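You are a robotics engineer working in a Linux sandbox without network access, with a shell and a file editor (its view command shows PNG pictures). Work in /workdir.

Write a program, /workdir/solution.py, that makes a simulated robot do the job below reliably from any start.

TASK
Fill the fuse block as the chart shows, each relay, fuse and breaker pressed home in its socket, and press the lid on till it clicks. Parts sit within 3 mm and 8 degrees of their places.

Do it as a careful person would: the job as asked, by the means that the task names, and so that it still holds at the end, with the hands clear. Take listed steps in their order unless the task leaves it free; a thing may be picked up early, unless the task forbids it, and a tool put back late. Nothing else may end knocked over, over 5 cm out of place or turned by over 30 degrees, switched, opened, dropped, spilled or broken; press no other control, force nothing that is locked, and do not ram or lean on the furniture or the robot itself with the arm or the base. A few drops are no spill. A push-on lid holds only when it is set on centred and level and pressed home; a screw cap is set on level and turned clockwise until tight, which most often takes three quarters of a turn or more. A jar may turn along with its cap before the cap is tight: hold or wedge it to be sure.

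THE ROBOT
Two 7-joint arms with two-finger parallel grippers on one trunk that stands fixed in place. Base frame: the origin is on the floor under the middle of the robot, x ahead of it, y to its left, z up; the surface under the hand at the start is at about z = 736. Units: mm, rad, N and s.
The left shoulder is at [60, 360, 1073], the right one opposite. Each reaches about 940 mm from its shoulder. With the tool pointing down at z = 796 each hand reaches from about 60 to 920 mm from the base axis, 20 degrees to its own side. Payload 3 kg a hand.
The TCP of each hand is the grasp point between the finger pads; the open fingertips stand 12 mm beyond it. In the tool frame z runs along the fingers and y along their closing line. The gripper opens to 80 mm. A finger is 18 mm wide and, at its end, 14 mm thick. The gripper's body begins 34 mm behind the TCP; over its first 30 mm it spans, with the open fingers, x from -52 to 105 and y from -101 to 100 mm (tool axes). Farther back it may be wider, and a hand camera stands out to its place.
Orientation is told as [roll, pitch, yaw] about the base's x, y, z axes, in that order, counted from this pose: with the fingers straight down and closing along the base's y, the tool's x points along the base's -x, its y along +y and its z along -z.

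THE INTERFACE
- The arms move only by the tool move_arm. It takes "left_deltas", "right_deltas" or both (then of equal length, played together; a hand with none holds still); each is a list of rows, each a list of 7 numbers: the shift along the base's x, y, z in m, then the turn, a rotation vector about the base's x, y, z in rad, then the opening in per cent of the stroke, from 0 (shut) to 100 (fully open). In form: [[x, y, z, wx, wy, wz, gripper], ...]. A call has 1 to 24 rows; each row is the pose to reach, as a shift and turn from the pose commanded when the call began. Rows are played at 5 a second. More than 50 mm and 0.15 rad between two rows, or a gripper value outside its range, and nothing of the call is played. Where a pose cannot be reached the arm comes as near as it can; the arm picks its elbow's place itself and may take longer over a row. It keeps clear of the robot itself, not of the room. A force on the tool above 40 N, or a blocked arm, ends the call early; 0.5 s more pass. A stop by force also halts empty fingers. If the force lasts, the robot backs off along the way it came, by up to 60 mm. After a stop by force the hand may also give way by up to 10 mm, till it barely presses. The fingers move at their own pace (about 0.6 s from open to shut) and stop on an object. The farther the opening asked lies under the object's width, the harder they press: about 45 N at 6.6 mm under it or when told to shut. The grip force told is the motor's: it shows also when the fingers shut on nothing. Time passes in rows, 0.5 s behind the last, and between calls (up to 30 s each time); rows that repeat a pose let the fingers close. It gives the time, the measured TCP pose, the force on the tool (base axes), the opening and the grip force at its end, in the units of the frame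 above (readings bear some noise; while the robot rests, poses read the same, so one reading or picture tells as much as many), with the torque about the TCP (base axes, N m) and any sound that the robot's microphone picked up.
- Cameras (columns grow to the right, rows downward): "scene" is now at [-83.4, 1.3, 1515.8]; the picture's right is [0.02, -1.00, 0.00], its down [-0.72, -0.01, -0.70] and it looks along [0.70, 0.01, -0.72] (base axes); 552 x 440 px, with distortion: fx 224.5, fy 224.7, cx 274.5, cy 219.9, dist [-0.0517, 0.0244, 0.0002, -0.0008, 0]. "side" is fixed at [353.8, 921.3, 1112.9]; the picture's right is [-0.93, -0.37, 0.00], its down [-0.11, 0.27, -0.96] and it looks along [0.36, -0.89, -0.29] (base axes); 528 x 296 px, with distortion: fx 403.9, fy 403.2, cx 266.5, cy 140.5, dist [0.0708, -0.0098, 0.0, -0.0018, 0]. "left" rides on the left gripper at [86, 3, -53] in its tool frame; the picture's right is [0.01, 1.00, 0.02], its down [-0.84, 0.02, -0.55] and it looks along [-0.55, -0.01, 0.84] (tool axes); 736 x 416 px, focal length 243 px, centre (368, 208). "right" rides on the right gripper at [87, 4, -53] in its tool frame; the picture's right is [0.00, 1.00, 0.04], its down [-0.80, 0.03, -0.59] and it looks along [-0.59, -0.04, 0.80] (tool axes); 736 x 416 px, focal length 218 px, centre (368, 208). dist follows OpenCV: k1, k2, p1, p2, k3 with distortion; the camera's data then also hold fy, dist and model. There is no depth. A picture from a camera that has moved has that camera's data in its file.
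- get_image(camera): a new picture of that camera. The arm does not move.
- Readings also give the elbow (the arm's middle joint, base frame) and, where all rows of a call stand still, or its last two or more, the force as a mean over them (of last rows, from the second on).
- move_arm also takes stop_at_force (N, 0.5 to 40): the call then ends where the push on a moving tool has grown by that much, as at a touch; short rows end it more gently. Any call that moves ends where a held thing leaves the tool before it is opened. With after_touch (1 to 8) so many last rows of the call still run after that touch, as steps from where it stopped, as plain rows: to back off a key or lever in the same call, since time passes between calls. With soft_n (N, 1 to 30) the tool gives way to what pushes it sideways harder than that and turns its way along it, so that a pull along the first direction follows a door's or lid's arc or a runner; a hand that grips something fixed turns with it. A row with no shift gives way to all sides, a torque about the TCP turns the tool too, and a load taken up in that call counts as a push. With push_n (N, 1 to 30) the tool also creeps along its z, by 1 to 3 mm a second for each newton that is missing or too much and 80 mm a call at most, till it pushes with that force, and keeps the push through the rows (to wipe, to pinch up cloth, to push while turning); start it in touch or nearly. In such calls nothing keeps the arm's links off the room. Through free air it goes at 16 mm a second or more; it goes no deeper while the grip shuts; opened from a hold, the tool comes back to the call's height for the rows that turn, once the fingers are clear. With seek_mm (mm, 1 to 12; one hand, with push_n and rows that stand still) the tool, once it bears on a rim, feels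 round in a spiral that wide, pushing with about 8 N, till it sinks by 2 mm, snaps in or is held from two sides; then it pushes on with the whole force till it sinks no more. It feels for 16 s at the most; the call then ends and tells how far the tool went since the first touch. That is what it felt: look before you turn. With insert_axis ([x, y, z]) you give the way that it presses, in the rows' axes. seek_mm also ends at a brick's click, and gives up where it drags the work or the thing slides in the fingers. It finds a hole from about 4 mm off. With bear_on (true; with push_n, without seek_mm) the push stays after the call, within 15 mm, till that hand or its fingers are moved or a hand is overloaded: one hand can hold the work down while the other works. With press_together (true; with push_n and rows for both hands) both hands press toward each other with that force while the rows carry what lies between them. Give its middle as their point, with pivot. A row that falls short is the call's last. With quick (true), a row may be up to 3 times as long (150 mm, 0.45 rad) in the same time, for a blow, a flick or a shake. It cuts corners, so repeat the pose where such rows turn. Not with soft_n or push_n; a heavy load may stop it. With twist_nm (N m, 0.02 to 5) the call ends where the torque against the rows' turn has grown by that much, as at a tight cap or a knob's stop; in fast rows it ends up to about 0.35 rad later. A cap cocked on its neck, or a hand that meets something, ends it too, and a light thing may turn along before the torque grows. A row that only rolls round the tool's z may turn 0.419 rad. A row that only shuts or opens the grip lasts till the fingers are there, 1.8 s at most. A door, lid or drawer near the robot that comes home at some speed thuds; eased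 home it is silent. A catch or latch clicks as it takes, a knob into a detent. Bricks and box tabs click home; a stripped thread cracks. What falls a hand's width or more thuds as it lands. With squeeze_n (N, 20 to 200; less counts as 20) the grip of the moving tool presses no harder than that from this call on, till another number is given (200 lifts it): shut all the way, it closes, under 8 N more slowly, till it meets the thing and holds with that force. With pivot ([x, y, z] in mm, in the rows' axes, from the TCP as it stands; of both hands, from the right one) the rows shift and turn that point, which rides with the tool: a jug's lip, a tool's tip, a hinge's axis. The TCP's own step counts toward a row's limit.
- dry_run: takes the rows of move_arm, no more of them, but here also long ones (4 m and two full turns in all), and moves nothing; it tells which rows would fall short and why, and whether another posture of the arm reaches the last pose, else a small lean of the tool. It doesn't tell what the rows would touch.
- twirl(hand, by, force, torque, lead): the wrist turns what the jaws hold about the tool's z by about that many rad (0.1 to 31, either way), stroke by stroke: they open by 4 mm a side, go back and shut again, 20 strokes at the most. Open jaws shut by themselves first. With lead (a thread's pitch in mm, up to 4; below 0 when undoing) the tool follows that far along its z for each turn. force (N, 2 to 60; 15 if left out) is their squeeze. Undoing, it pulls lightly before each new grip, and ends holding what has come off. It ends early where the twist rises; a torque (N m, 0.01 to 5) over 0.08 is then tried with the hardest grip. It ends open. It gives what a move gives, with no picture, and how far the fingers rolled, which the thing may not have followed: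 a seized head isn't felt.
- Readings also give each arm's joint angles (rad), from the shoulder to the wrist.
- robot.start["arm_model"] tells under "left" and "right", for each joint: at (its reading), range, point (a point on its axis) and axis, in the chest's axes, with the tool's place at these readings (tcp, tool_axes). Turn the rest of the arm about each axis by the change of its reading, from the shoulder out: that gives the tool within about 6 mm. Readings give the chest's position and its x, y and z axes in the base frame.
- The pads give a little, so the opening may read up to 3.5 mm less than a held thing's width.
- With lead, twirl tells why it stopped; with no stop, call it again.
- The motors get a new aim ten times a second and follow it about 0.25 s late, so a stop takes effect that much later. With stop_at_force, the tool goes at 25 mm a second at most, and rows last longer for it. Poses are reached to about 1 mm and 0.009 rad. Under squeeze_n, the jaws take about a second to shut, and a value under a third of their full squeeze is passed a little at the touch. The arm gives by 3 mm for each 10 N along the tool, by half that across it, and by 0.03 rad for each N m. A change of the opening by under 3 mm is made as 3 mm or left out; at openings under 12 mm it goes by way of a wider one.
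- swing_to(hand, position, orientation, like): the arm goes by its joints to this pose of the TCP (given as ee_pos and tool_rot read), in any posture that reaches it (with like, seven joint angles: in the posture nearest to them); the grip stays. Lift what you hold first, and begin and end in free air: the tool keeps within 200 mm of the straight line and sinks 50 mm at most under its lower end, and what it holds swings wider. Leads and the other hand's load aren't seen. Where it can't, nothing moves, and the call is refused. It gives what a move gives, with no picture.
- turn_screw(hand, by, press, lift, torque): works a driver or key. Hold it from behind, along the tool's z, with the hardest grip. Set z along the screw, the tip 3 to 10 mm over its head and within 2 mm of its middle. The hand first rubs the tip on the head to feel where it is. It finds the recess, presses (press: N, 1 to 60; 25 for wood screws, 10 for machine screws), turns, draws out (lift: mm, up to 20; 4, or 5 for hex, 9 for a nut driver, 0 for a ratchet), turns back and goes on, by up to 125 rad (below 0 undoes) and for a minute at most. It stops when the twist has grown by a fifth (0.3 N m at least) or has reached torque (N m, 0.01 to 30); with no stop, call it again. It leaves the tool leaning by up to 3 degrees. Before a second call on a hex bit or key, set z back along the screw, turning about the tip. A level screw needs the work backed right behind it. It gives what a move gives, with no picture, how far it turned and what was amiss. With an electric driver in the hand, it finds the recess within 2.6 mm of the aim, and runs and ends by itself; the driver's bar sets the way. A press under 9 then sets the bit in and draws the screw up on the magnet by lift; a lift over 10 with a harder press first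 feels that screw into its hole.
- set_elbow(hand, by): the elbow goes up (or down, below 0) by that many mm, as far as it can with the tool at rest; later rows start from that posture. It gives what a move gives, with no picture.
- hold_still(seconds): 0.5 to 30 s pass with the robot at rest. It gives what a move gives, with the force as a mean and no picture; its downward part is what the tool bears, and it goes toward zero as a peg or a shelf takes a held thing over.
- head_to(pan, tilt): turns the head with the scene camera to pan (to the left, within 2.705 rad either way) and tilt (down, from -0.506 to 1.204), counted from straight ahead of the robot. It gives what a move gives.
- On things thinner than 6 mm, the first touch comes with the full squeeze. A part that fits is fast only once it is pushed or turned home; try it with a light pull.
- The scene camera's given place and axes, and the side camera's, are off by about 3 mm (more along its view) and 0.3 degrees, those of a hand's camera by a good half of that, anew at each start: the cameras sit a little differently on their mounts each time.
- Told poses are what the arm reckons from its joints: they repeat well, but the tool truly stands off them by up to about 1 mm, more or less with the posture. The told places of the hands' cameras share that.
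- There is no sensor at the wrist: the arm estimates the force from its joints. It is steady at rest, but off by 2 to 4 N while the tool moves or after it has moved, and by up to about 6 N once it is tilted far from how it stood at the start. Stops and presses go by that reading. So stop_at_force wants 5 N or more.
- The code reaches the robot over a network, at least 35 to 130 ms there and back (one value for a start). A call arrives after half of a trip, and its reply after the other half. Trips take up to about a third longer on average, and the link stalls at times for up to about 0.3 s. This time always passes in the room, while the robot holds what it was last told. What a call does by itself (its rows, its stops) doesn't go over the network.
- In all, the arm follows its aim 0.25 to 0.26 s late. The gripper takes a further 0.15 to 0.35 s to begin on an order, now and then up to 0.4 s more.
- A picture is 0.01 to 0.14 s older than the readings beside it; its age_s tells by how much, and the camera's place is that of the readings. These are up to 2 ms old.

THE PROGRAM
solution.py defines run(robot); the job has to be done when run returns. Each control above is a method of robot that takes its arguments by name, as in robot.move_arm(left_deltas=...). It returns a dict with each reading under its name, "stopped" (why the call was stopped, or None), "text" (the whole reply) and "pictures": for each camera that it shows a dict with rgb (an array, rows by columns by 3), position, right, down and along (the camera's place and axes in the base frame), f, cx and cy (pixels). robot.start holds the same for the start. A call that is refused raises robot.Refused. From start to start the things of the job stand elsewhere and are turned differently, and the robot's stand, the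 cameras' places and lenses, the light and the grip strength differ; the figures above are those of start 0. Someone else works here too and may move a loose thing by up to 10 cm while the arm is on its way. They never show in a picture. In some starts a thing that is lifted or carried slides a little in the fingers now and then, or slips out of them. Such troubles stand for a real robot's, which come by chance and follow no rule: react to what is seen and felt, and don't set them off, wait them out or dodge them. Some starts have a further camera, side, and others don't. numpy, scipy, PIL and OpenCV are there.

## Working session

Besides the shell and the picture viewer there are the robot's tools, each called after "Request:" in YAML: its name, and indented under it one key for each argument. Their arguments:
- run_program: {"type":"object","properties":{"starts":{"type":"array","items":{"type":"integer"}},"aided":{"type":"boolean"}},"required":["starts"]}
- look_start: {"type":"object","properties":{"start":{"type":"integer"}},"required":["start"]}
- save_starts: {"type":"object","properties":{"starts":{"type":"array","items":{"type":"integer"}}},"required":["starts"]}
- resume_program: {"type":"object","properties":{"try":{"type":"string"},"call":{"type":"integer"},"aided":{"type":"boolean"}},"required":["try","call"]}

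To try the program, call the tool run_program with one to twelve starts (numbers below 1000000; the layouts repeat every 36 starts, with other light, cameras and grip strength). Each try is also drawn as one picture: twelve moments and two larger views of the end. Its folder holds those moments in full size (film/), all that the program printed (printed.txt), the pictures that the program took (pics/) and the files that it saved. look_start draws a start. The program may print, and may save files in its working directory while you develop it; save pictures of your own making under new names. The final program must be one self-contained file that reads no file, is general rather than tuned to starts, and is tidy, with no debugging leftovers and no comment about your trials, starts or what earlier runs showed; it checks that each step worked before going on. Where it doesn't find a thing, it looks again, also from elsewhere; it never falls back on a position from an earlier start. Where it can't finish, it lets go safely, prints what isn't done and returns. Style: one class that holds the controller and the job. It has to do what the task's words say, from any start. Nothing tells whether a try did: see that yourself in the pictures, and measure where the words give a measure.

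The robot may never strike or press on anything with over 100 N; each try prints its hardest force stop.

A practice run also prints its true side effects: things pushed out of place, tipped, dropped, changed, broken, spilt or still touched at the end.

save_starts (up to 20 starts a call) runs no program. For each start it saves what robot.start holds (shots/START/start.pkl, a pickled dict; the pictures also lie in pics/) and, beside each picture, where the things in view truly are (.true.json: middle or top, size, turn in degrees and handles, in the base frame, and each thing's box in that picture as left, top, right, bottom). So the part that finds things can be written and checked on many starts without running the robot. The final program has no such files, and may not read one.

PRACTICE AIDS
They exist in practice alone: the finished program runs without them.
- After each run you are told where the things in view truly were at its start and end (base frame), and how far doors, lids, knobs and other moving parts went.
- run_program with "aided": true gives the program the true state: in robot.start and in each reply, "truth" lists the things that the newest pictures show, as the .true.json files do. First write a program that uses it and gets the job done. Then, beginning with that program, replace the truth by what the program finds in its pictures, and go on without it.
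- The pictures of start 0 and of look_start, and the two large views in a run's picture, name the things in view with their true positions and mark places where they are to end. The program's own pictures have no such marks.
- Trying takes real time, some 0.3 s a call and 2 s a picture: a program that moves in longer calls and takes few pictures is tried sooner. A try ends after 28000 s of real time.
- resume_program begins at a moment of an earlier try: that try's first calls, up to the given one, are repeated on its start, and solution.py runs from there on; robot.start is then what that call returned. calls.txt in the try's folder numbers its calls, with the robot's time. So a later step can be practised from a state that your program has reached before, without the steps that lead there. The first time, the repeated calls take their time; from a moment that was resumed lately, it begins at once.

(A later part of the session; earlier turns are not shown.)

```bash
cd /workdir && cat src/00_head.py src/10_geom.py src/12_things.py src/20_vision.py src/25_class.py
```

```text
"""Fill a fuse block as its chart shows, then press the lid on.

The loose parts lie on their sides. One hand picks a part up by its edges and offers it to the
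other, which takes it from the top and presses it into its socket until it snaps. Lengths are in
mm and angles in rad; a pose is a 4 x 4 matrix in the base frame.
"""
from itertools import product
from types import SimpleNamespace as Record

import cv2
import numpy as np
from scipy import ndimage
from scipy.optimize import least_squares
from scipy.spatial.transform import Rotation

HANDS = ("left", "right")
OTHER = {"left": "right", "right": "left"}
SIDE = {"left": 1, "right": -1}
DEG = np.pi / 180
UP = np.array([0.0, 0.0, 1.0])
TOOL_DOWN = np.diag([-1.0, 1.0, -1.0, 1.0])
STROKE = 80.0
FINGERTIP = 12.0
HOVER = 100.0
ROUGH_TABLE_HEIGHT = 738.0
TOUCH, LIGHT_PUSH, HARD_PUSH, STEADY_PULL = 6.0, 18.0, 37.0, 28.0
MOST_STEPS = 120
# The viewing distance of each look over the table, and how far it aims beside the usual places.
SURVEYS = [(250, 0), (300, 0), (200, 40), (220, -50), (280, 70), (180, -20)]
# Where to feel for a socket, in steps across and along the closing line.
SEARCH = [(0, 0), (1, 0), (-1, 0), (0, 1), (0, -1)]


def shift(x=0.0, y=0.0, z=0.0):
    """Translation; arrays give a stack of poses."""
    offset = np.stack(np.broadcast_arrays(x, y, z), -1)
    pose = np.tile(np.eye(4), offset.shape[:-1] + (1, 1))
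    pose[..., :3, 3] = offset
    return pose


def turn(x=0.0, y=0.0, z=0.0):
    """Rotation by a rotation vector; arrays give a stack of poses."""
    vector = np.stack(np.broadcast_arrays(x, y, z), -1)
    pose = np.tile(np.eye(4), vector.shape[:-1] + (1, 1))
    matrices = Rotation.from_rotvec(vector.reshape(-1, 3)).as_matrix()
    pose[..., :3, :3] = matrices.reshape(vector.shape + (3,))
    return pose


def facing(yaw=0.0, pitch=0.0):
    """The tool pointing down, pitched about its closing line and then turned about the vertical."""
    return turn(z=yaw) @ turn(y=pitch) @ TOOL_DOWN


def inverse(pose):
    return np.linalg.inv(pose)


def apply(pose, points):
    """Points (n, 3) of a pose's own frame, in the outer frame."""
    return points @ np.swapaxes(pose[..., :3, :3], -1, -2) + pose[..., None, :3, 3]


def place(pose):
    return pose[..., :3, 3]


def length(vectors):
    return np.linalg.norm(vectors, axis=-1)


def unit(vectors):
    return vectors / (length(vectors)[..., None] + 1e-12)


def rotation_between(start, goal):
    relative = goal[..., :3, :3] @ np.swapaxes(start[..., :3, :3], -1, -2)
    return Rotation.from_matrix(relative).as_rotvec()


def heading(vector):
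    return np.arctan2(vector[..., 1], vector[..., 0])


def grid(*axes):
    """All combinations of the axes' values, one flat array for each axis."""
    return [values.ravel() for values in np.meshgrid(*axes, indexing="ij")]


def stretch(scale):
    return np.diag([scale, scale, scale, 1.0])


def box(x, y, z):
    """The map of the cube from -1 to 1 onto a box. A side is a range, or half a centred size."""
    sides = np.array([side if np.ndim(side) else (-side, side) for side in (x, y, z)])
    return shift(*sides.mean(1)) @ np.diag([*np.ptp(sides, axis=1) / 2, 1])


def lowest(boxes):
    """Height of the lowest corner among some boxes."""
    return (boxes[..., 2, 3] - np.abs(boxes[..., 2, :3]).sum(-1)).min(-1)


def gap(first, second):
    """Distance between pairs of boxes along their best separating axis; below zero in overlap."""
    edges = np.concatenate([first[:, :3, :3], second[:, :3, :3]], 2)
    rows = np.swapaxes(edges, 1, 2)
    crossed = np.cross(rows[:, :3, None], rows[:, None, 3:]).reshape(-1, 9, 3)
    axes = unit(np.concatenate([rows, crossed + 1e-6], 1))
    apart = np.abs(axes @ (place(first) - place(second))[..., None])[..., 0]
    return (apart - np.abs(axes @ edges).sum(2)).max(1)


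def clearance(bodies, obstacles, enough=30.0):
    """Least distance from the obstacles for each of a stack of bodies, all made of boxes."""
    reach = np.abs(bodies[..., None, :3, :3]).sum(-1) + np.abs(obstacles[:, :3, :3]).sum(-1)
    gaps = (np.abs(place(bodies)[..., None, :] - place(obstacles)) - reach).max(-1)
    near = np.nonzero(gaps < enough)
    gaps[near] = gap(bodies[near[:-1]], obstacles[near[-1]])
    return gaps.min((-1, -2), initial=enough)


def hidden(eyes, points, boxes):
    """Whether any of the boxes stands in the line of sight from an eye to a point."""
    blocked = np.zeros(np.broadcast_shapes(eyes.shape, points.shape)[:-1], bool)
    for to_cube in inverse(boxes):
        start = apply(to_cube, eyes)
        way = apply(to_cube, points) - start + 1e-9
        enter = ((-np.sign(way) - start) / way).max(-1)
        leave = ((np.sign(way) - start) / way).min(-1)
        blocked |= np.maximum(enter, 0) < np.minimum(leave, 1)
    return blocked


def covered(points, boxes):
    """Which points lie in or under any of the boxes."""
    return hidden(points + 60 * UP, points - 2 * UP, boxes)


def project(view, points):
    """Pixel coordinates of points; what lies behind the camera lands far outside."""
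    local = (points - place(view.camera)) @ view.camera[:3, :3]
    return view.centre + view.focal * local[..., :2] / np.maximum(local[..., 2:], 1e-3)


def sample(image, pixels, interpolation=cv2.INTER_LINEAR):
    """Values of an image at a two-dimensional array of pixel coordinates."""
    return cv2.remap(image, pixels.astype(np.float32), None, interpolation)


# What the job's things look like at nominal size; their true size is measured from the block.
BLACK, GREY, COLOURED = range(3)
WORK_AREA = box(375, 600, (-1, 0))
BLOCK_HEIGHT = 42.0
BLOCK_BOXES = np.array([  # housing, ears, bolt heads and the two cable glands
    box(73, 103, (0, BLOCK_HEIGHT)), box(14, 126, (0, 5)), box(7, 122, (0, 10)),
    box((0, 92), (60, 80), (0, 26)), box((0, 100), (-64, -38), (0, 29))])
HOLDER_BOXES = {"left": box(43, 94, (0, 18)), "right": box(39, 94, (0, 18))}
LID_BOXES = np.array([box(72.5, 102.5, 21.2), box(6.6, 34, (21.2, 34.5))])
LID_OVERLAP = 8.6
BREAKER_PLATE = box(5.25, 14.8, (-13.15, -9))
UNEXPLORED = np.array([  # the room that things may take up, until they have been seen
    box(450, 650, (0, 70)), box((200, 600), 450, (0, 140)), box((260, 600), 450, (140, 340))])
CHART_BOX = box(144, 199, (-120, 2))
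CHART_HEIGHT = 252.0
CHART_ZOOM = 1.555
SOCKETS = [("large relay", x, 74.0) for x in (44.0, 0.0, -44.0)] + [
    (style, x, y) for style, y in (("small relay", 26.0), ("fuse", -28.0), ("fuse", -76.0))
    for x in (46.5, 15.5, -15.5, -46.5)]
# Half sizes of a socket's printed outline, of its cell on the chart and of the frame round a slot.
STYLES = {
    "large relay": Record(outline=(16, 16), cell=(25, 25), frame=(1.6, 3.5), slot=(8.0, 7.75)),
    "small relay": Record(outline=(10, 13), cell=(17.5, 22), frame=(1.6, 2.35), slot=(4.05, 4.45)),
    "fuse": Record(outline=(13, 17.9), cell=(13.5, 30), frame=(1.45, 4.9), slot=(0.0, 8.35)),
}
# Socket style, paint, size of the body, size of a pin and the lean when lying on the broad side.
PARTS = {
    "large relay": ("large relay", BLACK, (27.6, 27.6, 24.8), (1.0, 5.8, 10.3), 0.0),
    "small relay": ("small relay", GREY, (14.6, 22.5, 24.8), (1.0, 3.3, 9.8), 0.0),
    "breaker": ("fuse", GREY, (9.6, 28.2, 26.3), (1.0, 8.5, 12.7), 1 * DEG),
    "fuse": ("fuse", COLOURED, (7.5, 29.0, 21.5), (1.0, 8.4, 12.7), -3 * DEG),
}


def make_shape(boxes, paint, spacing, **details):
    """A body with further boxes on it, and sample points along their edges and inside them."""
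    edges, inner = [], []
    for index, solid in enumerate(boxes):
        half = np.diag(solid)[:3]
        for axis, first, second in product(range(3), (-1, 1), (-1, 1)):
            along, one, two = np.roll(np.eye(3), -axis, 0) * [[1], [first], [second]]
            count = round(2 * half[axis] / spacing + 0.2)
            edges += [(place(solid) + half * (one + two + along * ((2 * step + 1) / count - 1)),
                       along * 2 * half[axis] / count, one, two, index) for step in range(count)]
        spread = [(0, 0, -0.5), (0, 0, 0.2)] if index else list(product((-0.6, 0.6), repeat=3))
        inner += list(apply(solid, np.array(spread)))
    points, steps, one, two, index = map(np.array, zip(*edges))
    return Record(boxes=np.array(boxes), half=np.diag(boxes[0])[:3], paint=paint, steps=steps,
                  points=np.vstack([points, inner]), faces=(one, two),
                  on_body=np.r_[index == 0, np.arange(len(inner)) < 8], **details)


def make_part(name, scale):
    """A part upright round the middle of its body.

    From above it is gripped at the yaw that leaves the fingers room between its neighbours.
    """
    style, paint, body, pin, lean = PARTS[name]
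    slots = sorted(set(product(*[(-offset, offset) for offset in STYLES[style].slot])))
    boxes = [box(*np.divide(body, 2))] + [
        shift(x, y, -(body[2] + pin[2]) / 2) @ box(*np.divide(pin, 2)) for x, y in slots]
    boxes = stretch(scale) @ (boxes + [BREAKER_PLATE] * (name == "breaker"))
    return make_shape(boxes, paint, 6, name=name, handle=boxes[0], travel=scale * pin[2],
                      grip_yaw=np.pi / 2 * (style == "fuse"), lean=lean)


def make_lid(scale):
    boxes = stretch(scale) @ LID_BOXES
    return make_shape(boxes, BLACK, 22, name="lid", handle=boxes[1], travel=scale * LID_OVERLAP,
                      grip_yaw=np.pi / 2)


def make_chart(scale):
    cells = [shift(CHART_ZOOM * x, CHART_ZOOM * y) @ box(*STYLES[style].cell, (0.1, 0.3))
             for style, x, y in SOCKETS]
    return make_shape(stretch(scale) @ [box(141, 196, (-2, 0)), *cells], None, 40, scale=scale)


def top_grips(shape, pitches):
    """Tool poses in a thing's frame from which it can be pressed home, the best first."""
    top, height = shape.handle[2, 3] + shape.handle[2, 2], 2 * shape.handle[2, 2]
    pitch, depth, flip = grid(pitches, (min(14, height - 1.5), 9), (0, np.pi))
    tips = FINGERTIP * np.cos(pitch) + 9 * np.abs(np.sin(pitch))
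    return shift(z=top - depth + tips) @ facing(shape.grip_yaw + flip, pitch)


def side_grips(shape):
    """Tool poses in a part's frame that leave its top free for the other hand."""
    pitch, yaw = grid(np.array([-100, -110, -120]) * DEG, np.arange(4) * np.pi / 2)
    return shift(z=0.5 + 4 * np.abs(np.sin(yaw)) - shape.half[2]) @ facing(shape.grip_yaw + yaw, pitch)


def carrying_grips(shape):
    """All tool poses in a thing's frame from which it can be moved."""
    if shape.name == "lid":
        return top_grips(shape, np.arange(-30, 41, 10) * DEG)
    z, pitch, yaw = grid((0, 7, -7), np.arange(-180, 180, 10) * DEG, np.arange(4) * np.pi / 2)
    return shift(z=z) @ facing(yaw, pitch)


def grip_width(shape, grips):
    return 2 * np.abs(grips[..., :3, 1]) @ np.diag(shape.handle)[:3]


def boxes_of(things):
    return np.reshape([solid for thing in things for solid in thing.pose @ thing.shape.boxes],
                      (-1, 4, 4))


def body_gap(thing, boxes):
    """Distance of a thing's body from some boxes; below zero in overlap."""
    return clearance(boxes_of([thing])[None, :1], boxes, 500)[0]


# ---------------------------------------------------------------------- finding the block's print

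def beyond(x, y, half):
    """How far points lie outside a rectangle round the origin; below zero inside it."""
    return np.maximum(np.abs(x) - half[0], np.abs(y) - half[1])


def socket_print(style, x, y, line):
    to_frame = np.abs(beyond(np.abs(x) - style.slot[0], np.abs(y) - style.slot[1], style.frame))
    to_line = np.minimum(np.abs(beyond(x, y, style.outline)), to_frame + 0.8 * line)
    return np.float32(np.exp(-0.5 * (to_line / line) ** 2))


def lattice(half_x, half_y, pitch):
    """Coordinates of a raster round the origin, with x along its rows."""
    rows, columns = int(half_x / pitch), int(half_y / pitch)
    return np.mgrid[-rows:rows + 1, -columns:columns + 1] * pitch


def flatten(view, image, plane, x, y):
    """What an image shows at a raster of points on a plane."""
    return sample(image, project(view, apply(plane, np.stack([x, y, 0 * x], -1))))


def match_pattern(flat, pattern, plane, pitch, yaws, scales):
    """The best correlation of a turned and scaled pattern with a raster on a plane."""
    size = np.array(pattern.shape)
    matches = []
    for yaw, scale in product(yaws, scales):
        rotation = turn(z=yaw)[:2, :2]
        half = (np.abs(rotation) @ size * scale / 2).astype(int)
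        offsets = np.moveaxis(lattice(*half, 1), 0, -1) @ rotation / scale
        template = sample(np.float32(pattern - pattern.mean()), (offsets + size // 2)[..., ::-1])
        scores = cv2.matchTemplate(flat, template, cv2.TM_CCOEFF_NORMED)
        peak = np.unravel_index(scores.argmax(), scores.shape) + half - np.array(flat.shape) // 2
        matches.append(Record(score=scores.max(), scale=scale,
                              pose=plane @ shift(*peak * pitch) @ turn(z=yaw)))
    return best_of(matches)


def find_print(view):
    """The rough pose and scale of the block's top in one view."""
    pitch = 1.5
    plane = shift(670, 0, ROUGH_TABLE_HEIGHT + BLOCK_HEIGHT)
    flat = flatten(view, view.grey, plane, *lattice(250, 520, pitch))
    lines = np.minimum(cv2.morphologyEx(np.log(flat + 20), cv2.MORPH_TOPHAT, np.ones((5, 5))), 0.4)
    x, y = lattice(66, 97, pitch)
    pattern = sum(socket_print(STYLES[style], x - a, y - b, 1.4) for style, a, b in SOCKETS)
    return match_pattern(lines, pattern, plane, pitch,
                         np.arange(-30, 31, 3) * DEG, np.arange(0.82, 1.19, 0.03))


def sight_sockets(view, block, scale):
    """The sockets that a view shows near where they are expected: nominal places and pixels."""
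    pitch, slack = 1 / 3, 21
    places, pixels = [], []
    for style, x, y in SOCKETS:
        half = np.ceil(STYLES[style].outline) + 2.1
        plane = block @ stretch(scale) @ shift(x, y)
        flat = flatten(view, view.grey, plane, *lattice(*half + slack * pitch, pitch))
        template = socket_print(STYLES[style], *lattice(*half, pitch), 0.6)
        scores = cv2.matchTemplate(flat, template, cv2.TM_CCOEFF_NORMED)
        if scores.max() > 0.55:
            peak = ndimage.center_of_mass(np.maximum(scores - 0.85 * scores.max(), 0))
            places.append((x, y, 0))
            pixels.append(project(view, place(plane @ shift(*np.subtract(peak, slack) * pitch))))
    return np.reshape(places, (-1, 3)), np.reshape(pixels, (-1, 2))


# ---------------------------------------------------------------------- fitting shapes to views

# The moves that a fit may try, one to a row: a shift and a turn in the base's axes.
FREE = np.diag([1.5, 1.5, 1.5, 0.1, 0.1, 0.1])
LEVEL = FREE[[0, 1, 5]]
# Upright, on the broad side, on the narrow side and on the head.
ATTITUDES = turn(x=[0, 0, np.pi / 2, np.pi], y=[0, np.pi / 2, 0, 0])


def best_of(matches):
    return max(matches, key=lambda match: match.score)


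def develop(view, neutral):
    """Add maps of colour, paint and edge direction to a view, given the colour of a mid grey."""
    red, green, blue = cv2.split(cv2.GaussianBlur(np.float32(view.rgb / neutral), (0, 0), 0.7))
    light, brightest = (red + green + blue) / 3, np.maximum(np.maximum(red, green), blue)
    opposed = np.dstack([0.6 * light, red - (green + blue) / 2, 0.87 * (green - blue)])
    tint = opposed[..., 1:] / (brightest[..., None] + 0.15)
    unprinted = cv2.morphologyEx(light, cv2.MORPH_OPEN, np.ones((7, 7)))
    view.colour = np.dstack([tint, 0.2 * np.log(unprinted + 0.15)])
    vivid = length(tint)
    plain = np.clip(2 - 2.4 * vivid / np.clip(np.percentile(vivid, 75), 0.2, 0.55), 0, 1)
    dark = np.clip(4 - 5.5 * brightest, 0, 1)
    unlike_wood = np.maximum(-tint[..., 0], 0)
    view.paints = [dark, plain * (1 - dark), np.clip(5 * (vivid + unlike_wood) - 1.5, 0, 1)]
    across, down = (cv2.Scharr(opposed, -1, *order) / 32 for order in ((1, 0), (0, 1)))
    strongest = cv2.dilate((across ** 2 + down ** 2).sum(2), np.ones((3, 3)))
    doubled_angle = np.dstack([(across ** 2 - down ** 2).sum(2), 2 * (across * down).sum(2)])
    edges = doubled_angle / (strongest[..., None] + 0.02 ** 2)
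    view.edges = [cv2.GaussianBlur(edges, (0, 0), blur) * blur for blur in (3.0, 1.4)] + [edges]


def agreement(shape, poses, views, sharpness=2):
    """How well a shape at each of a stack of poses explains the views, from about 0 to 1."""
    count = len(shape.steps)
    body = shape.on_body[:count]
    total = 0
    for view in views:
        to_camera = np.float32(inverse(view.camera) @ poses)
        eyes = -place(to_camera)[:, None] @ to_camera[:, :3, :3]
        local = apply(to_camera, np.float32(shape.points))
        rays = local[..., :2] / np.maximum(local[..., 2:], 1)
        pixels = np.float32(view.centre) + np.float32(view.focal) * rays
        shown = np.ones(rays.shape[:2], bool)
        shown[:, ~shape.on_body] = ~hidden(eyes, shape.points[~shape.on_body], shape.boxes[:1])

        steps = np.float32(shape.steps) @ np.swapaxes(to_camera[:, :3, :3], 1, 2)
        u, v = np.moveaxis(steps[..., :2] - rays[:, :count] * steps[..., 2:], -1, 0)
        size = np.hypot(u, v) + 1e-6
        cosine, sine = np.moveaxis(sample(view.edges[sharpness], pixels[:, :count]), -1, 0)
        edge = (cosine * (v * v - u * u) - 2 * sine * u * v) / size ** 2
        one, two = (eyes[:, 0] @ normal.T > (normal * shape.points[:count]).sum(1)
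                    for normal in shape.faces)
        outline, crease = one ^ two, one & two & body
        weight = size * shown[:, :count] * (outline * np.where(body, 1, 0.5) + 0.2 * crease)
        total += (edge * weight).sum(1) / weight.sum(1)

        if shape.paint is not None:
            paint = sample(view.paints[shape.paint], pixels[:, count:])[:, :8]
            metal, pins = sample(view.paints[GREY], pixels[:, count:])[:, 8:], shown[:, count + 8:]
            total += 0.4 * (paint.mean(1) - 1) + 0.15 * (metal * pins).sum(1) / (pins.sum(1) + 1)
    return total / len(views)


def polish(shape, poses, views, freedom, rounds):
    """Improve each of a few poses by ever smaller trial moves."""
    chance = np.random.default_rng(0)
    for size, sharpness in rounds:
        moves = size * chance.normal(size=(8 * len(freedom), len(freedom))) @ freedom
        moves[0] = 0
        trials = turn(*moves[:, 3:].T * 20 / length(shape.half)) @ poses[:, None]
        trials[..., :3, 3] = place(poses)[:, None] + moves[:, :3]
        scores = agreement(shape, trials.reshape(-1, 4, 4), views, sharpness)
        scores = scores.reshape(len(poses), -1)
        poses = trials[np.arange(len(poses)), scores.argmax(1)]
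    order = np.argsort(-scores.max(1))
    return poses[order], scores.max()


def fit(shape, guesses, views, freedom):
    """The best match of a shape near any of a stack of poses."""
    guesses = guesses.reshape(-1, 4, 4)
    batches = np.array_split(guesses, len(guesses) // 1000 + 1)
    scores = np.concatenate([agreement(shape, batch, views, 0) for batch in batches])
    poses = guesses[np.argsort(-scores)[:200]]
    bodies = poses @ shape.boxes[0]
    alike = length(bodies[:, None] - bodies).max(-1) < 6
    poses = poses[~np.tril(alike, -1).any(1)][:20]
    poses, _ = polish(shape, poses, views, freedom, [(1.5, 1), (1, 1), (0.6, 1), (0.3, 2)])
    lengthwise = shift(*np.outer(poses[0, :2, 2], (4, -4))) @ poses[0]
    poses, score = polish(shape, np.concatenate([poses[:4], lengthwise]), views, freedom,
                          [(0.5 * 0.72 ** n, 2) for n in range(7)])
    return Record(shape=shape, pose=poses[0], score=score)


def find_chart(views, ground):
    """The pose and scale of the chart's face, which leans back from the table behind the block."""
    pitch = 4
    x, y = lattice(135, 190, pitch)
    pattern = -sum(beyond(x - CHART_ZOOM * a, y - CHART_ZOOM * b, STYLES[style].cell) < 0
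                   for style, a, b in SOCKETS)
    guesses = []
    for view, yaw in product(views, np.arange(-32, 33, 4) * DEG):
        plane = ground @ shift(320, 0, CHART_HEIGHT / 2) @ turn(z=yaw) @ turn(y=-60 * DEG)
        flat = flatten(view, np.float32(view.rgb.min(2)), plane, *lattice(350, 700, pitch))
        guess = match_pattern(flat, pattern, plane, pitch, [0], np.geomspace(0.6, 1.8, 45))
        eye, ray = place(view.camera), place(guess.pose) - place(view.camera)
        to_table = (eye[2] - ground[2, 3]) / (guess.scale * CHART_HEIGHT / 2 - ray[2])
        guess.pose[:3, 3], guess.scale = eye + to_table * ray, to_table * guess.scale
        guesses.append(guess)
    guess = best_of(guesses)
    x, y, yaw = grid(np.arange(-24, 25, 8), np.arange(-16, 17, 8), np.arange(-6, 7, 3) * DEG)
    matches = []
    for scale in guess.scale * np.linspace(0.95, 1.05, 7):
        poses = turn(z=yaw) @ guess.pose
        poses[:, :3, 3] = place(shift(x, y, (scale - guess.scale) * CHART_HEIGHT / 2) @ guess.pose)
        matches.append(fit(make_chart(scale), poses, views, 2 * LEVEL))
    return best_of(matches)


def resting_poses(shape, spot, reach, pitch, attitudes):
    """Poses in which a shape may rest on a level surface near a spot on it."""
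    steps = np.arange(-reach, reach + 1, pitch)
    x, y, yaw = grid(steps, steps, np.arange(0, 2 * np.pi, 1.3 * pitch / length(shape.half)))
    around = (shift(*spot) @ shift(x, y) @ turn(z=yaw))[np.hypot(x, y) < 1.15 * reach]
    return around[:, None] @ shift(z=-lowest(attitudes[:, None] @ shape.boxes)) @ attitudes


def clarity(view, points, solids):
    """How much of a view a level patch at each point fills: nothing where it is out of sight."""
    pixels = project(view, points)
    toward = place(view.camera) - points
    share = toward[..., 2] * (250 / length(toward)) ** 3 / 250
    seen = (pixels > 8).all(-1) & (pixels < view.limit).all(-1) & (share > 0.15)
    seen[seen] = ~hidden(place(view.camera)[None], points[seen], solids)
    return share * seen


def top_points(solid, pitch):
    """A raster of points on the top of a box, away from its edges."""
    half = length(solid[:3, :2].T)
    x, y = lattice(*half - 5, pitch)
    return apply(solid, np.stack([x / half[0], y / half[1], np.ones(x.shape)], -1))


def oddness(views, points, solids):
    """For a raster of points, the share of the views in which each differs from most others."""
    odd, total = np.zeros(points.shape[:2]), 0.05
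    for view in views:
        weight = clarity(view, points, solids)
        if np.count_nonzero(weight) > 150:
            colours = sample(view.colour, project(view, points))
            usual = np.median(colours[weight > 0], 0)
            odd += weight * (length(colours - usual) > 0.05 + 0.22 * length(usual[:2]))
            total += weight
    return odd / total


def tint_at(views, points):
    """The typical tint at some points: a vector whose direction is the hue."""
    return np.median([sample(view.colour, project(view, points[None]))[0, :, :2]
                      for view in views], (0, 1))


class FuseBlockJob:
    """The robot's controller and the job. A step that goes wrong raises a RuntimeError."""

    def __init__(self, robot):
        self.robot = robot
        self.state = robot.start
        self.arms = robot.start["arm_model"]
        self.chest = shift(*robot.start["chest position"])
        self.chest[:3, :3] = np.transpose(robot.start["chest axes"])
        self.asked_opening = dict.fromkeys(HANDS, STROKE)
        self.held = dict.fromkeys(HANDS)
        self.arm_offset = {hand: np.zeros(3) for hand in HANDS}
        self.mount_error = {hand: np.eye(4) for hand in HANDS}
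        self.neutral = {}
        self.first_views = [self.make_view(hand, robot.start["pictures"][hand]) for hand in HANDS]
        self.mount = {view.hand: inverse(self.pose(view.hand)) @ view.camera
                      for view in self.first_views}
        self.ground, self.scale = shift(z=ROUGH_TABLE_HEIGHT), 1.0
        self.fixtures = np.empty((0, 4, 4))
        self.surfaces, self.sockets, self.parts, self.lids, self.setbacks = [], [], [], [], []
        self.spare_views, self.rim, self.snapped = [], None, False
        self.chance = np.random.default_rng(0)
```

```bash
cd /workdir && cat src/30_motion.py src/40_plan.py
```

```text
    # ------------------------------------------------------------------ kinematics

    def pose(self, hand):
        """The tool's measured pose, corrected for the offset between the arms."""
        attitude = np.eye(4)
        attitude[:3, :3] = Rotation.from_euler("xyz", self.state[hand + "_tool_rot"]).as_matrix()
        return shift(*(self.state[hand + "_ee_pos"] + self.arm_offset[hand])) @ attitude @ TOOL_DOWN

    def joints(self, hand):
        return np.array(self.state[hand + "_joint angles"])

    def opening(self, hand):
        return self.state[hand + "_opening"]

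    def shoulder(self, hand):
        return apply(self.chest, np.array(self.arms[hand]["point"]))[0]

    def forward(self, hand, joints):
        """Tool poses, joint axes and joint points for a stack of joint angles."""
        arm = self.arms[hand]
        frame = np.tile(self.chest, (len(joints), 1, 1))
        axes, points = [], []
        for axis, point, angle in zip(arm["axis"], np.array(arm["point"]), (joints - arm["at"]).T):
            axes.append(frame[:, :3, :3] @ axis)
            points.append(frame[:, :3, :3] @ point + place(frame))
            step = turn(*np.outer(axis, angle))
            step[:, :3, 3] = point - step[:, :3, :3] @ point
            frame = frame @ step
        tool = shift(*arm["tcp"])
        tool[:3, :3] = np.transpose(arm["tool_axes"])
        return frame @ tool, np.stack(axes, 1), np.stack(points, 1)

    def solve(self, hand, goals, seeds=None, margin=0.12):
        """Elbow-up joint angles for a stack of poses, and which of them are reached."""
        low, high = np.transpose(self.arms[hand]["range"]) + [[margin], [-margin]]
        low[3] = 0.55 + margin
        low[2], high[2] = -0.9, 0.9
        if seeds is None:
            bearing = heading(place(goals) - self.shoulder(hand))
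            yaw = np.arctan2(-goals[:, 0, 1] - goals[:, 1, 0], goals[:, 1, 1] - goals[:, 0, 0])
            gap = (low[6] + high[6]) / 2 - np.pi
            joints = np.tile([0.0, 0.3, 0.0, 1.9, 0.0, 0.9, 0.0], (len(goals), 1))
            joints[:, 0] = -SIDE[hand] * bearing
            joints[:, 6] = (SIDE[hand] * (yaw - bearing) - gap) % (2 * np.pi) + gap
        else:
            joints = np.broadcast_to(seeds, (len(goals), 7))
        for step in range(30):
            poses, axes, points = self.forward(hand, joints)
            error = np.hstack([(place(goals) - place(poses)) / 300, rotation_between(poses, goals)])
            reached = np.abs(error).max(1) < 1e-3
            settling = seeds is None and step < 12
            if reached.all() and not settling:
                break
            levers = np.cross(axes, place(poses)[:, None] - points) / 300
            columns = np.concatenate([levers, axes], 2)
            pull = joints * [0, 0, -0.4 * settling, 0, 0, 0, 0]
            free = np.ones(joints.shape, bool)
            for _ in range(2):
                active = columns * free[..., None]
                jacobian = np.swapaxes(active, 1, 2)
                rest = error[..., None] - jacobian @ pull[..., None]
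                weights = np.linalg.solve(jacobian @ active + 3e-4 * np.eye(6), rest)
                change = pull + (active @ weights)[..., 0]
                free = ~((joints >= high) & (change > 0) | (joints <= low) & (change < 0))
            change /= np.maximum(1, np.abs(change).max(1, keepdims=True) / 0.4)
            joints = np.clip(joints + change, low, high)
        return joints, reached

    # ------------------------------------------------------------------ motion

    def move(self, hand, goal=None, opening=None, step=45.0, rest=0, **options):
        """Go straight to a pose, so many mm a row. Returns whether nothing stopped the move."""
        if opening is not None:
            self.asked_opening[hand] = float(np.clip(opening, 0, STROKE))
        while True:
            start = self.pose(hand)
            end = start if goal is None else goal
            way, twist = place(end) - place(start), rotation_between(start, end)
            count = int(max(length(way) / step, length(twist) / 0.14)) + 1
            shares = [*np.arange(1, count + 1) / count, *[1.0] * rest]
            percent = 100 * self.asked_opening[hand] / STROKE
            rows = [np.r_[way * share / 1000, twist * share, percent].tolist() for share in shares]
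            self.state = self.robot.move_arm(**{hand + "_deltas": rows[:24]}, **options)
            self.snapped |= "snap" in str(self.state.get("heard"))
            if self.state["stopped"] or any("out of reach" in key for key in self.state):
                return False
            if count <= 24:
                return True

    def swing(self, hand, goal, joints):
        """Go by the joints to a pose in the given posture."""
        angles = Rotation.from_matrix((goal @ TOOL_DOWN)[:3, :3]).as_euler("xyz")
        try:
            self.state = self.robot.swing_to(
                hand=hand, position=(place(goal) - self.arm_offset[hand]).tolist(),
                orientation=angles.tolist(), like=joints.tolist())
        except self.robot.Refused:
            return False
        return not self.state["stopped"]

    def travel(self, hand, goal, joints):
        """Swing to a pose: directly if that way is free, else drawn in and high over the table."""
        start = self.joints(hand)
        path = self.forward(hand, np.linspace(start, joints, 40))[0]
        boxes = path[:, None] @ self.body(hand)
        room = np.minimum(clearance(boxes, self.obstacles(hand)), lowest(boxes) - self.ground[2, 3])
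        if room.min() >= min(12, room[0] - 2, room[-1] - 2) and self.swing(hand, goal, joints):
            return
        for end in (self.joints(hand), joints):
            self.check_grip(hand)
            drawn_in = np.array([end[0], 0, 0, 2.3, 0, 0.84, end[6]])
            self.swing(hand, self.forward(hand, drawn_in[None])[0][0], drawn_in)
        self.check_grip(hand)
        arrived = self.swing(hand, goal, joints)
        self.check_grip(hand)
        if not arrived:
            raise RuntimeError(f"the {hand} hand did not get through")

    def carry(self, hand, goal, joints):
        """Take a held thing to a pose, low and slowly. It is turned round in front of the block."""
        height = max(self.pose(hand)[2, 3], goal[2, 3])
        postures = self.solve(hand, shift(self.front(), 0, [height] * 2) @ TOOL_DOWN)[0]
        postures[:, 6] = self.joints(hand)[6], joints[6]
        before, after = self.forward(hand, postures)[0]
        for pose in (before, after, goal):
            arrived = (pose is after and self.swing(hand, after, postures[1])
                       or self.move(hand, pose, step=30))
            self.check_grip(hand)
            if self.state["stopped"] or pose is goal and not arrived:
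                raise RuntimeError(f"the {hand} hand did not get through")

    def front(self):
        """How far ahead of the robot the middle between the table's edge and the block lies."""
        forward = self.ground[:3, 0]
        return (place(self.ground) @ forward - 180) / forward[0]

    def go(self, hand, goals, costs):
        """Travel to the cheapest of some poses in free air."""
        way = self.choose(hand, goals, costs, self.body(hand), self.obstacles(hand), 20, np.eye(4))
        if not way:
            raise RuntimeError(f"the {hand} hand has no free pose")
        self.travel(hand, way.goal, way.joints)

    def park(self, hand):
        goal = shift(380, SIDE[hand] * 430, 980) @ TOOL_DOWN
        if length(place(self.pose(hand)) - place(goal)) > 10:
            self.travel(hand, goal, self.solve(hand, goal[None])[0][0])

    def nearest_hands(self, point):
        return sorted(HANDS, key=lambda hand: length(self.shoulder(hand) - point))

    def rise(self, hand, height=HOVER):
        self.move(hand, shift(z=height) @ self.pose(hand))

    def check_grip(self, hand):
        """Raise if what the hand held has left its fingers, and note where to look for it."""
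        held = self.held[hand]
        if held and self.opening(hand) < held.width - 5:
            self.held[hand] = None
            self.leave(held.shape, shift(*place(self.pose(hand))[:2], self.ground[2, 3] + 15))
            raise RuntimeError(f"the {held.shape.name} slipped out of the {hand} hand")

    def leave(self, shape, pose):
        """Note a thing that has not been looked at since it was handled."""
        things = self.lids if shape.name == "lid" else self.parts
        things.append(Record(shape=shape, pose=pose, score=None))

    # ------------------------------------------------------------------ planning

    def gripper(self, hand, opening):
        """Boxes round the fingers, the palm, the camera and the wrist, in the tool's frame."""
        x, y, z = place(self.mount[hand])
        fingers = [box(9, side * (opening / 2 + np.array(across)), along) for side in (-1, 1)
                   for across, along in (((0, 14.5), FINGERTIP), ((0, 25), (-36, -12)))]
        return np.array(fingers + [
            box(22, 104, (-50, -34)), box(33, 104, (-100, -50)), box((-54, 0), 17, (-90, -48)),
            box((0, x + 27), (y - 27, y + 27), (-105, z + 3)), box(50, 50, (-280, -100))])

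    def body(self, hand):
        """Boxes round a hand and what it holds, in the tool's frame."""
        held = boxes_of(filter(None, [self.held[hand]]))
        return np.concatenate([self.gripper(hand, self.opening(hand)), held])

    def solids(self):
        """Boxes round all that stands on the table, except the loose parts."""
        seated = [socket for socket in self.sockets if socket.filled]
        return np.concatenate([self.fixtures, boxes_of(seated + self.lids)])

    def clutter(self):
        return np.concatenate([self.solids(), boxes_of(self.parts)])

    def obstacles(self, hand):
        return np.concatenate([self.clutter(), self.pose(OTHER[hand]) @ self.body(OTHER[hand])])

    def in_range(self, hand, goals):
        """Which poses keep the wrist within the arm's length and off the other, parked arm."""
        wrists = place(goals @ shift(z=-207))
        apart = (wrists[:, 0] > 590) | (SIDE[hand] * wrists[:, 1] > -200)
        return apart & (length(wrists - self.shoulder(hand)) < 810)

    def choose(self, hand, goals, costs, body, obstacles, room=1.0, before=shift(z=HOVER),
               margin=0.12):
        """The cheapest goal that is free and in reach, as is the pose before it; else None.

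        The answer holds the joint angles for the pose before.
        """
        order = np.argsort(costs)
        order = order[(self.in_range(hand, goals) & (costs < np.inf))[order]]
        for first in range(0, len(order), 150):
            batch = np.array(order[first:first + 150])
            boxes = goals[batch, None] @ body
            gaps = np.minimum(clearance(boxes, obstacles), clearance(before @ boxes, obstacles))
            free = (gaps >= room) & (lowest(boxes) > self.ground[2, 3])
            if not free.any():
                continue
            batch = batch[free]
            joints, reached = self.solve(hand, goals[batch], margin=margin)
            joints, approached = self.solve(hand, before @ goals[batch], joints)
            total = (costs[batch] + 0.1 * np.abs(joints - self.joints(hand)).max(1)
                     - 0.05 * np.minimum(gaps[free], 8))
            if np.any(reached & approached):
                best = np.where(reached & approached, total, np.inf).argmin()
                return Record(hand=hand, index=batch[best], goal=goals[batch[best]],
                              joints=joints[best], cost=total[best])
        return None

    def plan_seating(self, hand, socket, grip):
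        """How a hand with the given grip reaches a socket, either way round."""
        goals = socket.pose @ turn(z=[0, np.pi]) @ grip
        body = self.gripper(hand, grip_width(socket.shape, grip))
        return self.choose(hand, goals, np.zeros(2), body, self.solids(), -1, margin=0.3)

    def seating_grips(self, socket):
        """For each hand, the grips with which it can fill a socket; leaning ones only at need."""
        tiers = [0], [10, -10], [20, -20]
        for pitches in [sum(tiers, [])] if socket.shape.name == "lid" else tiers:
            grips = top_grips(socket.shape, np.multiply(pitches, DEG))
            usable = {hand: grips[[bool(self.plan_seating(hand, socket, grip)) for grip in grips]]
                      for hand in HANDS}
            if any(map(len, usable.values())):
                break
        return usable

    def plan_grip(self, hand, thing, grips):
        """The best way for a hand to take a thing with one of the given grips."""
        goals = thing.pose @ grips
        steep = -goals[:, 2, 2] > np.cos(53 * DEG)
        widths = grip_width(thing.shape, grips).round(1)
        floor = max(lowest(boxes_of([thing])[:1]), self.ground[2, 3]) + 1.3
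        for play, width in product((13, 6), np.unique(widths[steep])):
            body = self.gripper(hand, width + play)
            options = goals[steep & (widths == width)]
            steepness = np.minimum(-options[:, 2, 2], 1)
            back = np.maximum(0, floor - lowest(options[:, None] @ body[:4])) / steepness
            costs = np.arccos(steepness) + np.linspace(0, 0.5, len(options))
            costs[back > 14] = np.inf
            way = self.choose(hand, options @ shift(z=-back), self.varied(costs, thing), body,
                              self.clutter())
            if way:
                way.width, way.play = width, play
                return way
        return None

    def plan_pick(self, thing, socket):
        """A way to take a thing: to seat it at once, to pass it on, or else to move it."""
        hands = self.nearest_hands(place(thing.pose))
        choices = [("seat", hand, socket.grips[hand]) for hand in hands]
        choices += [("pass", hand, side_grips(thing.shape)) for hand in hands
                    if thing.shape.name != "lid" and len(socket.grips[OTHER[hand]])]
        choices += [("move", hand, carrying_grips(thing.shape)) for hand in hands]
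        for purpose, hand, grips in choices:
            way = self.plan_grip(hand, thing, grips)
            if way:
                way.purpose = purpose
                return way
        return None

    def plan_laying(self, hand, socket):
        """A way to put a held thing down, a part on its side, where it can be taken better."""
        held = self.held[hand]
        if held.shape.name == "lid":
            attitudes, awkward, middle = ATTITUDES[:1], np.zeros(1), 300 * SIDE[hand]
        else:
            tilt, roll = grid(np.arange(0, 181, 15) * DEG, np.arange(4) * np.pi / 2)
            attitudes, awkward, middle = turn(y=tilt) @ turn(z=roll), 10 * np.abs(np.cos(tilt)), 0
        tools = attitudes @ inverse(held.pose)
        body = np.concatenate([self.gripper(hand, held.width + 16), boxes_of([held])])
        bottoms = lowest(tools[:, None] @ body)
        awkward += lowest(attitudes[:, None] @ held.shape.boxes) - bottoms
        tool = (shift(z=self.ground[2, 3] + 1 - bottoms) @ tools)[awkward.argmin()]

        x, y, yaw = grid(np.arange(360, 700, 25), middle + np.arange(-250, 251, 25),
                         np.arange(12) * 30 * DEG)
        spots = shift(x, y, self.ground[2, 3])
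        depth, side, _ = place(inverse(self.ground) @ spots).T
        room = clearance(spots[:, None] @ box(1, 1, (0, 20)), self.clutter(), 150)
        room = np.minimum(room, -beyond(depth, side, (375, 600)))
        costs = 0.002 * np.abs(y - middle) + 0.006 * np.abs(depth + 200) - 0.015 * room
        costs += 0.3 * self.chance.random(len(costs)) - 0.4 * np.cos(2 * yaw)
        costs[beyond(depth, side, (340, 590)) > -held.shape.half.max()] = np.inf
        ways = []
        for _ in range(20):
            way = self.choose(hand, shift(x, y) @ turn(z=yaw) @ tool, costs, body, self.clutter(), 6)
            if not way:
                break
            ways.append(way)
            after = self.plan_pick(Record(shape=held.shape, pose=way.goal @ held.pose), socket)
            if after and after.purpose != "move":
                return way
            costs += 0.3 * (yaw == yaw[way.index])
            costs += 0.3 * (length(place(spots) - place(spots[way.index])) < 40)
        return next(iter(ways), None)

    def plan_slide(self, thing, socket):
        """A way to slide a thing nearer or into the open, with the shut fingertips on its top."""
        hands = self.nearest_hands(place(thing.pose))
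        shoulder = self.shoulder(hands[0])
        own, clutter = boxes_of([thing]), self.clutter()
        compass = np.arange(24) * 15 * DEG + heading(self.ground[:, 0])
        bearings, spans = grid(compass, (25, 50, 80, 110, 150))
        slides = turn(z=bearings) @ shift(spans) @ turn(z=-bearings)
        tracks = np.linspace(np.eye(4), slides, 12, axis=1)
        gaps = clearance(tracks[:, :, None] @ own, self.solids(), 60)
        ends = [Record(shape=thing.shape, pose=slide @ thing.pose) for slide in slides]
        costs = (0.004 * spans - 0.02 * gaps[:, -1] + [self.setbacks_at(end) for end in ends]
                 + 0.02 * np.maximum(0, length((place(slides @ thing.pose) - shoulder)[:, :2]) - 770)
                 + 0.4 * np.maximum(0, np.minimum(gaps[:, 0], 1) - gaps.min(1))
                 - 0.06 * clearance(tracks[:, 3:, None] @ own, boxes_of(self.parts), 10).min(1))
        for index in np.argsort(costs)[:40]:
            costs[index] -= 2 * bool(self.plan_pick(ends[index], socket))

        top = 1 / np.abs(inverse(own[0])[:3, 2]).max()
        spot = place(thing.pose) + top * UP
        if thing.shape.name == "lid":
            sides = place(thing.pose @ shift([40, -40, 0, 0], [0, 0, 65, -65], top))
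            spot = sides[length(sides - shoulder).argmin()]
        touches = {hand: self.fingertip_poses(hand, spot) for hand in hands}
        for index, hand in product(np.argsort(self.varied(costs, thing))[:60], hands):
            starts, body = touches[hand], self.gripper(hand, 0)
            if not len(starts):
                continue
            swept = tracks[index, ::-2, None, None] @ starts[:, None] @ body
            usable = (clearance(swept, clutter).min(0) > 1) & self.solve(hand, slides[index] @ starts)[1]
            leans = np.where(usable, np.arccos(-starts[:, 2, 2]), np.inf)
            way = self.choose(hand, starts, leans, body, clutter)
            if way and self.solve(hand, tracks[index] @ way.goal, way.joints, 0.06)[1].all():
                way.purpose, way.slide = "slide", slides[index]
                return way
        return None

    def fingertip_poses(self, hand, spot):
        """Some free poses in reach, leaning in any way, in which the shut fingers bear on a spot."""
        lean, aside, roll = self.chance.uniform((0.01, -1.2, -np.pi), (0.95, 1.2, np.pi), (3000, 3)).T
        tools = turn(z=heading(spot - self.shoulder(hand)) + aside) @ turn(y=-lean) @ facing(roll)
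        low_corner = np.clip(tools[:, 2, :2] / 0.15, -1, 1) * (7, 11)
        tools = shift(*spot) @ tools @ shift(*low_corner.T, -FINGERTIP)
        tools = tools[self.in_range(hand, tools)]
        room = clearance(tools[:, None] @ self.gripper(hand, 0), self.clutter(), 8)
        costs = np.arccos(-tools[:, 2, 2]) - 0.05 * room + 0.5 * self.chance.random(len(tools))
        return tools[room > 1][np.argsort(costs[room > 1])[:150]]

    def varied(self, costs, thing):
        """Costs that differ from the last time if something has gone wrong at a thing's place."""
        return costs + 0.25 * self.setbacks_at(thing) * self.chance.random(len(costs))

    def setbacks_at(self, thing):
        return sum(length(spot - place(thing.pose)) < 30 for spot in self.setbacks)
```

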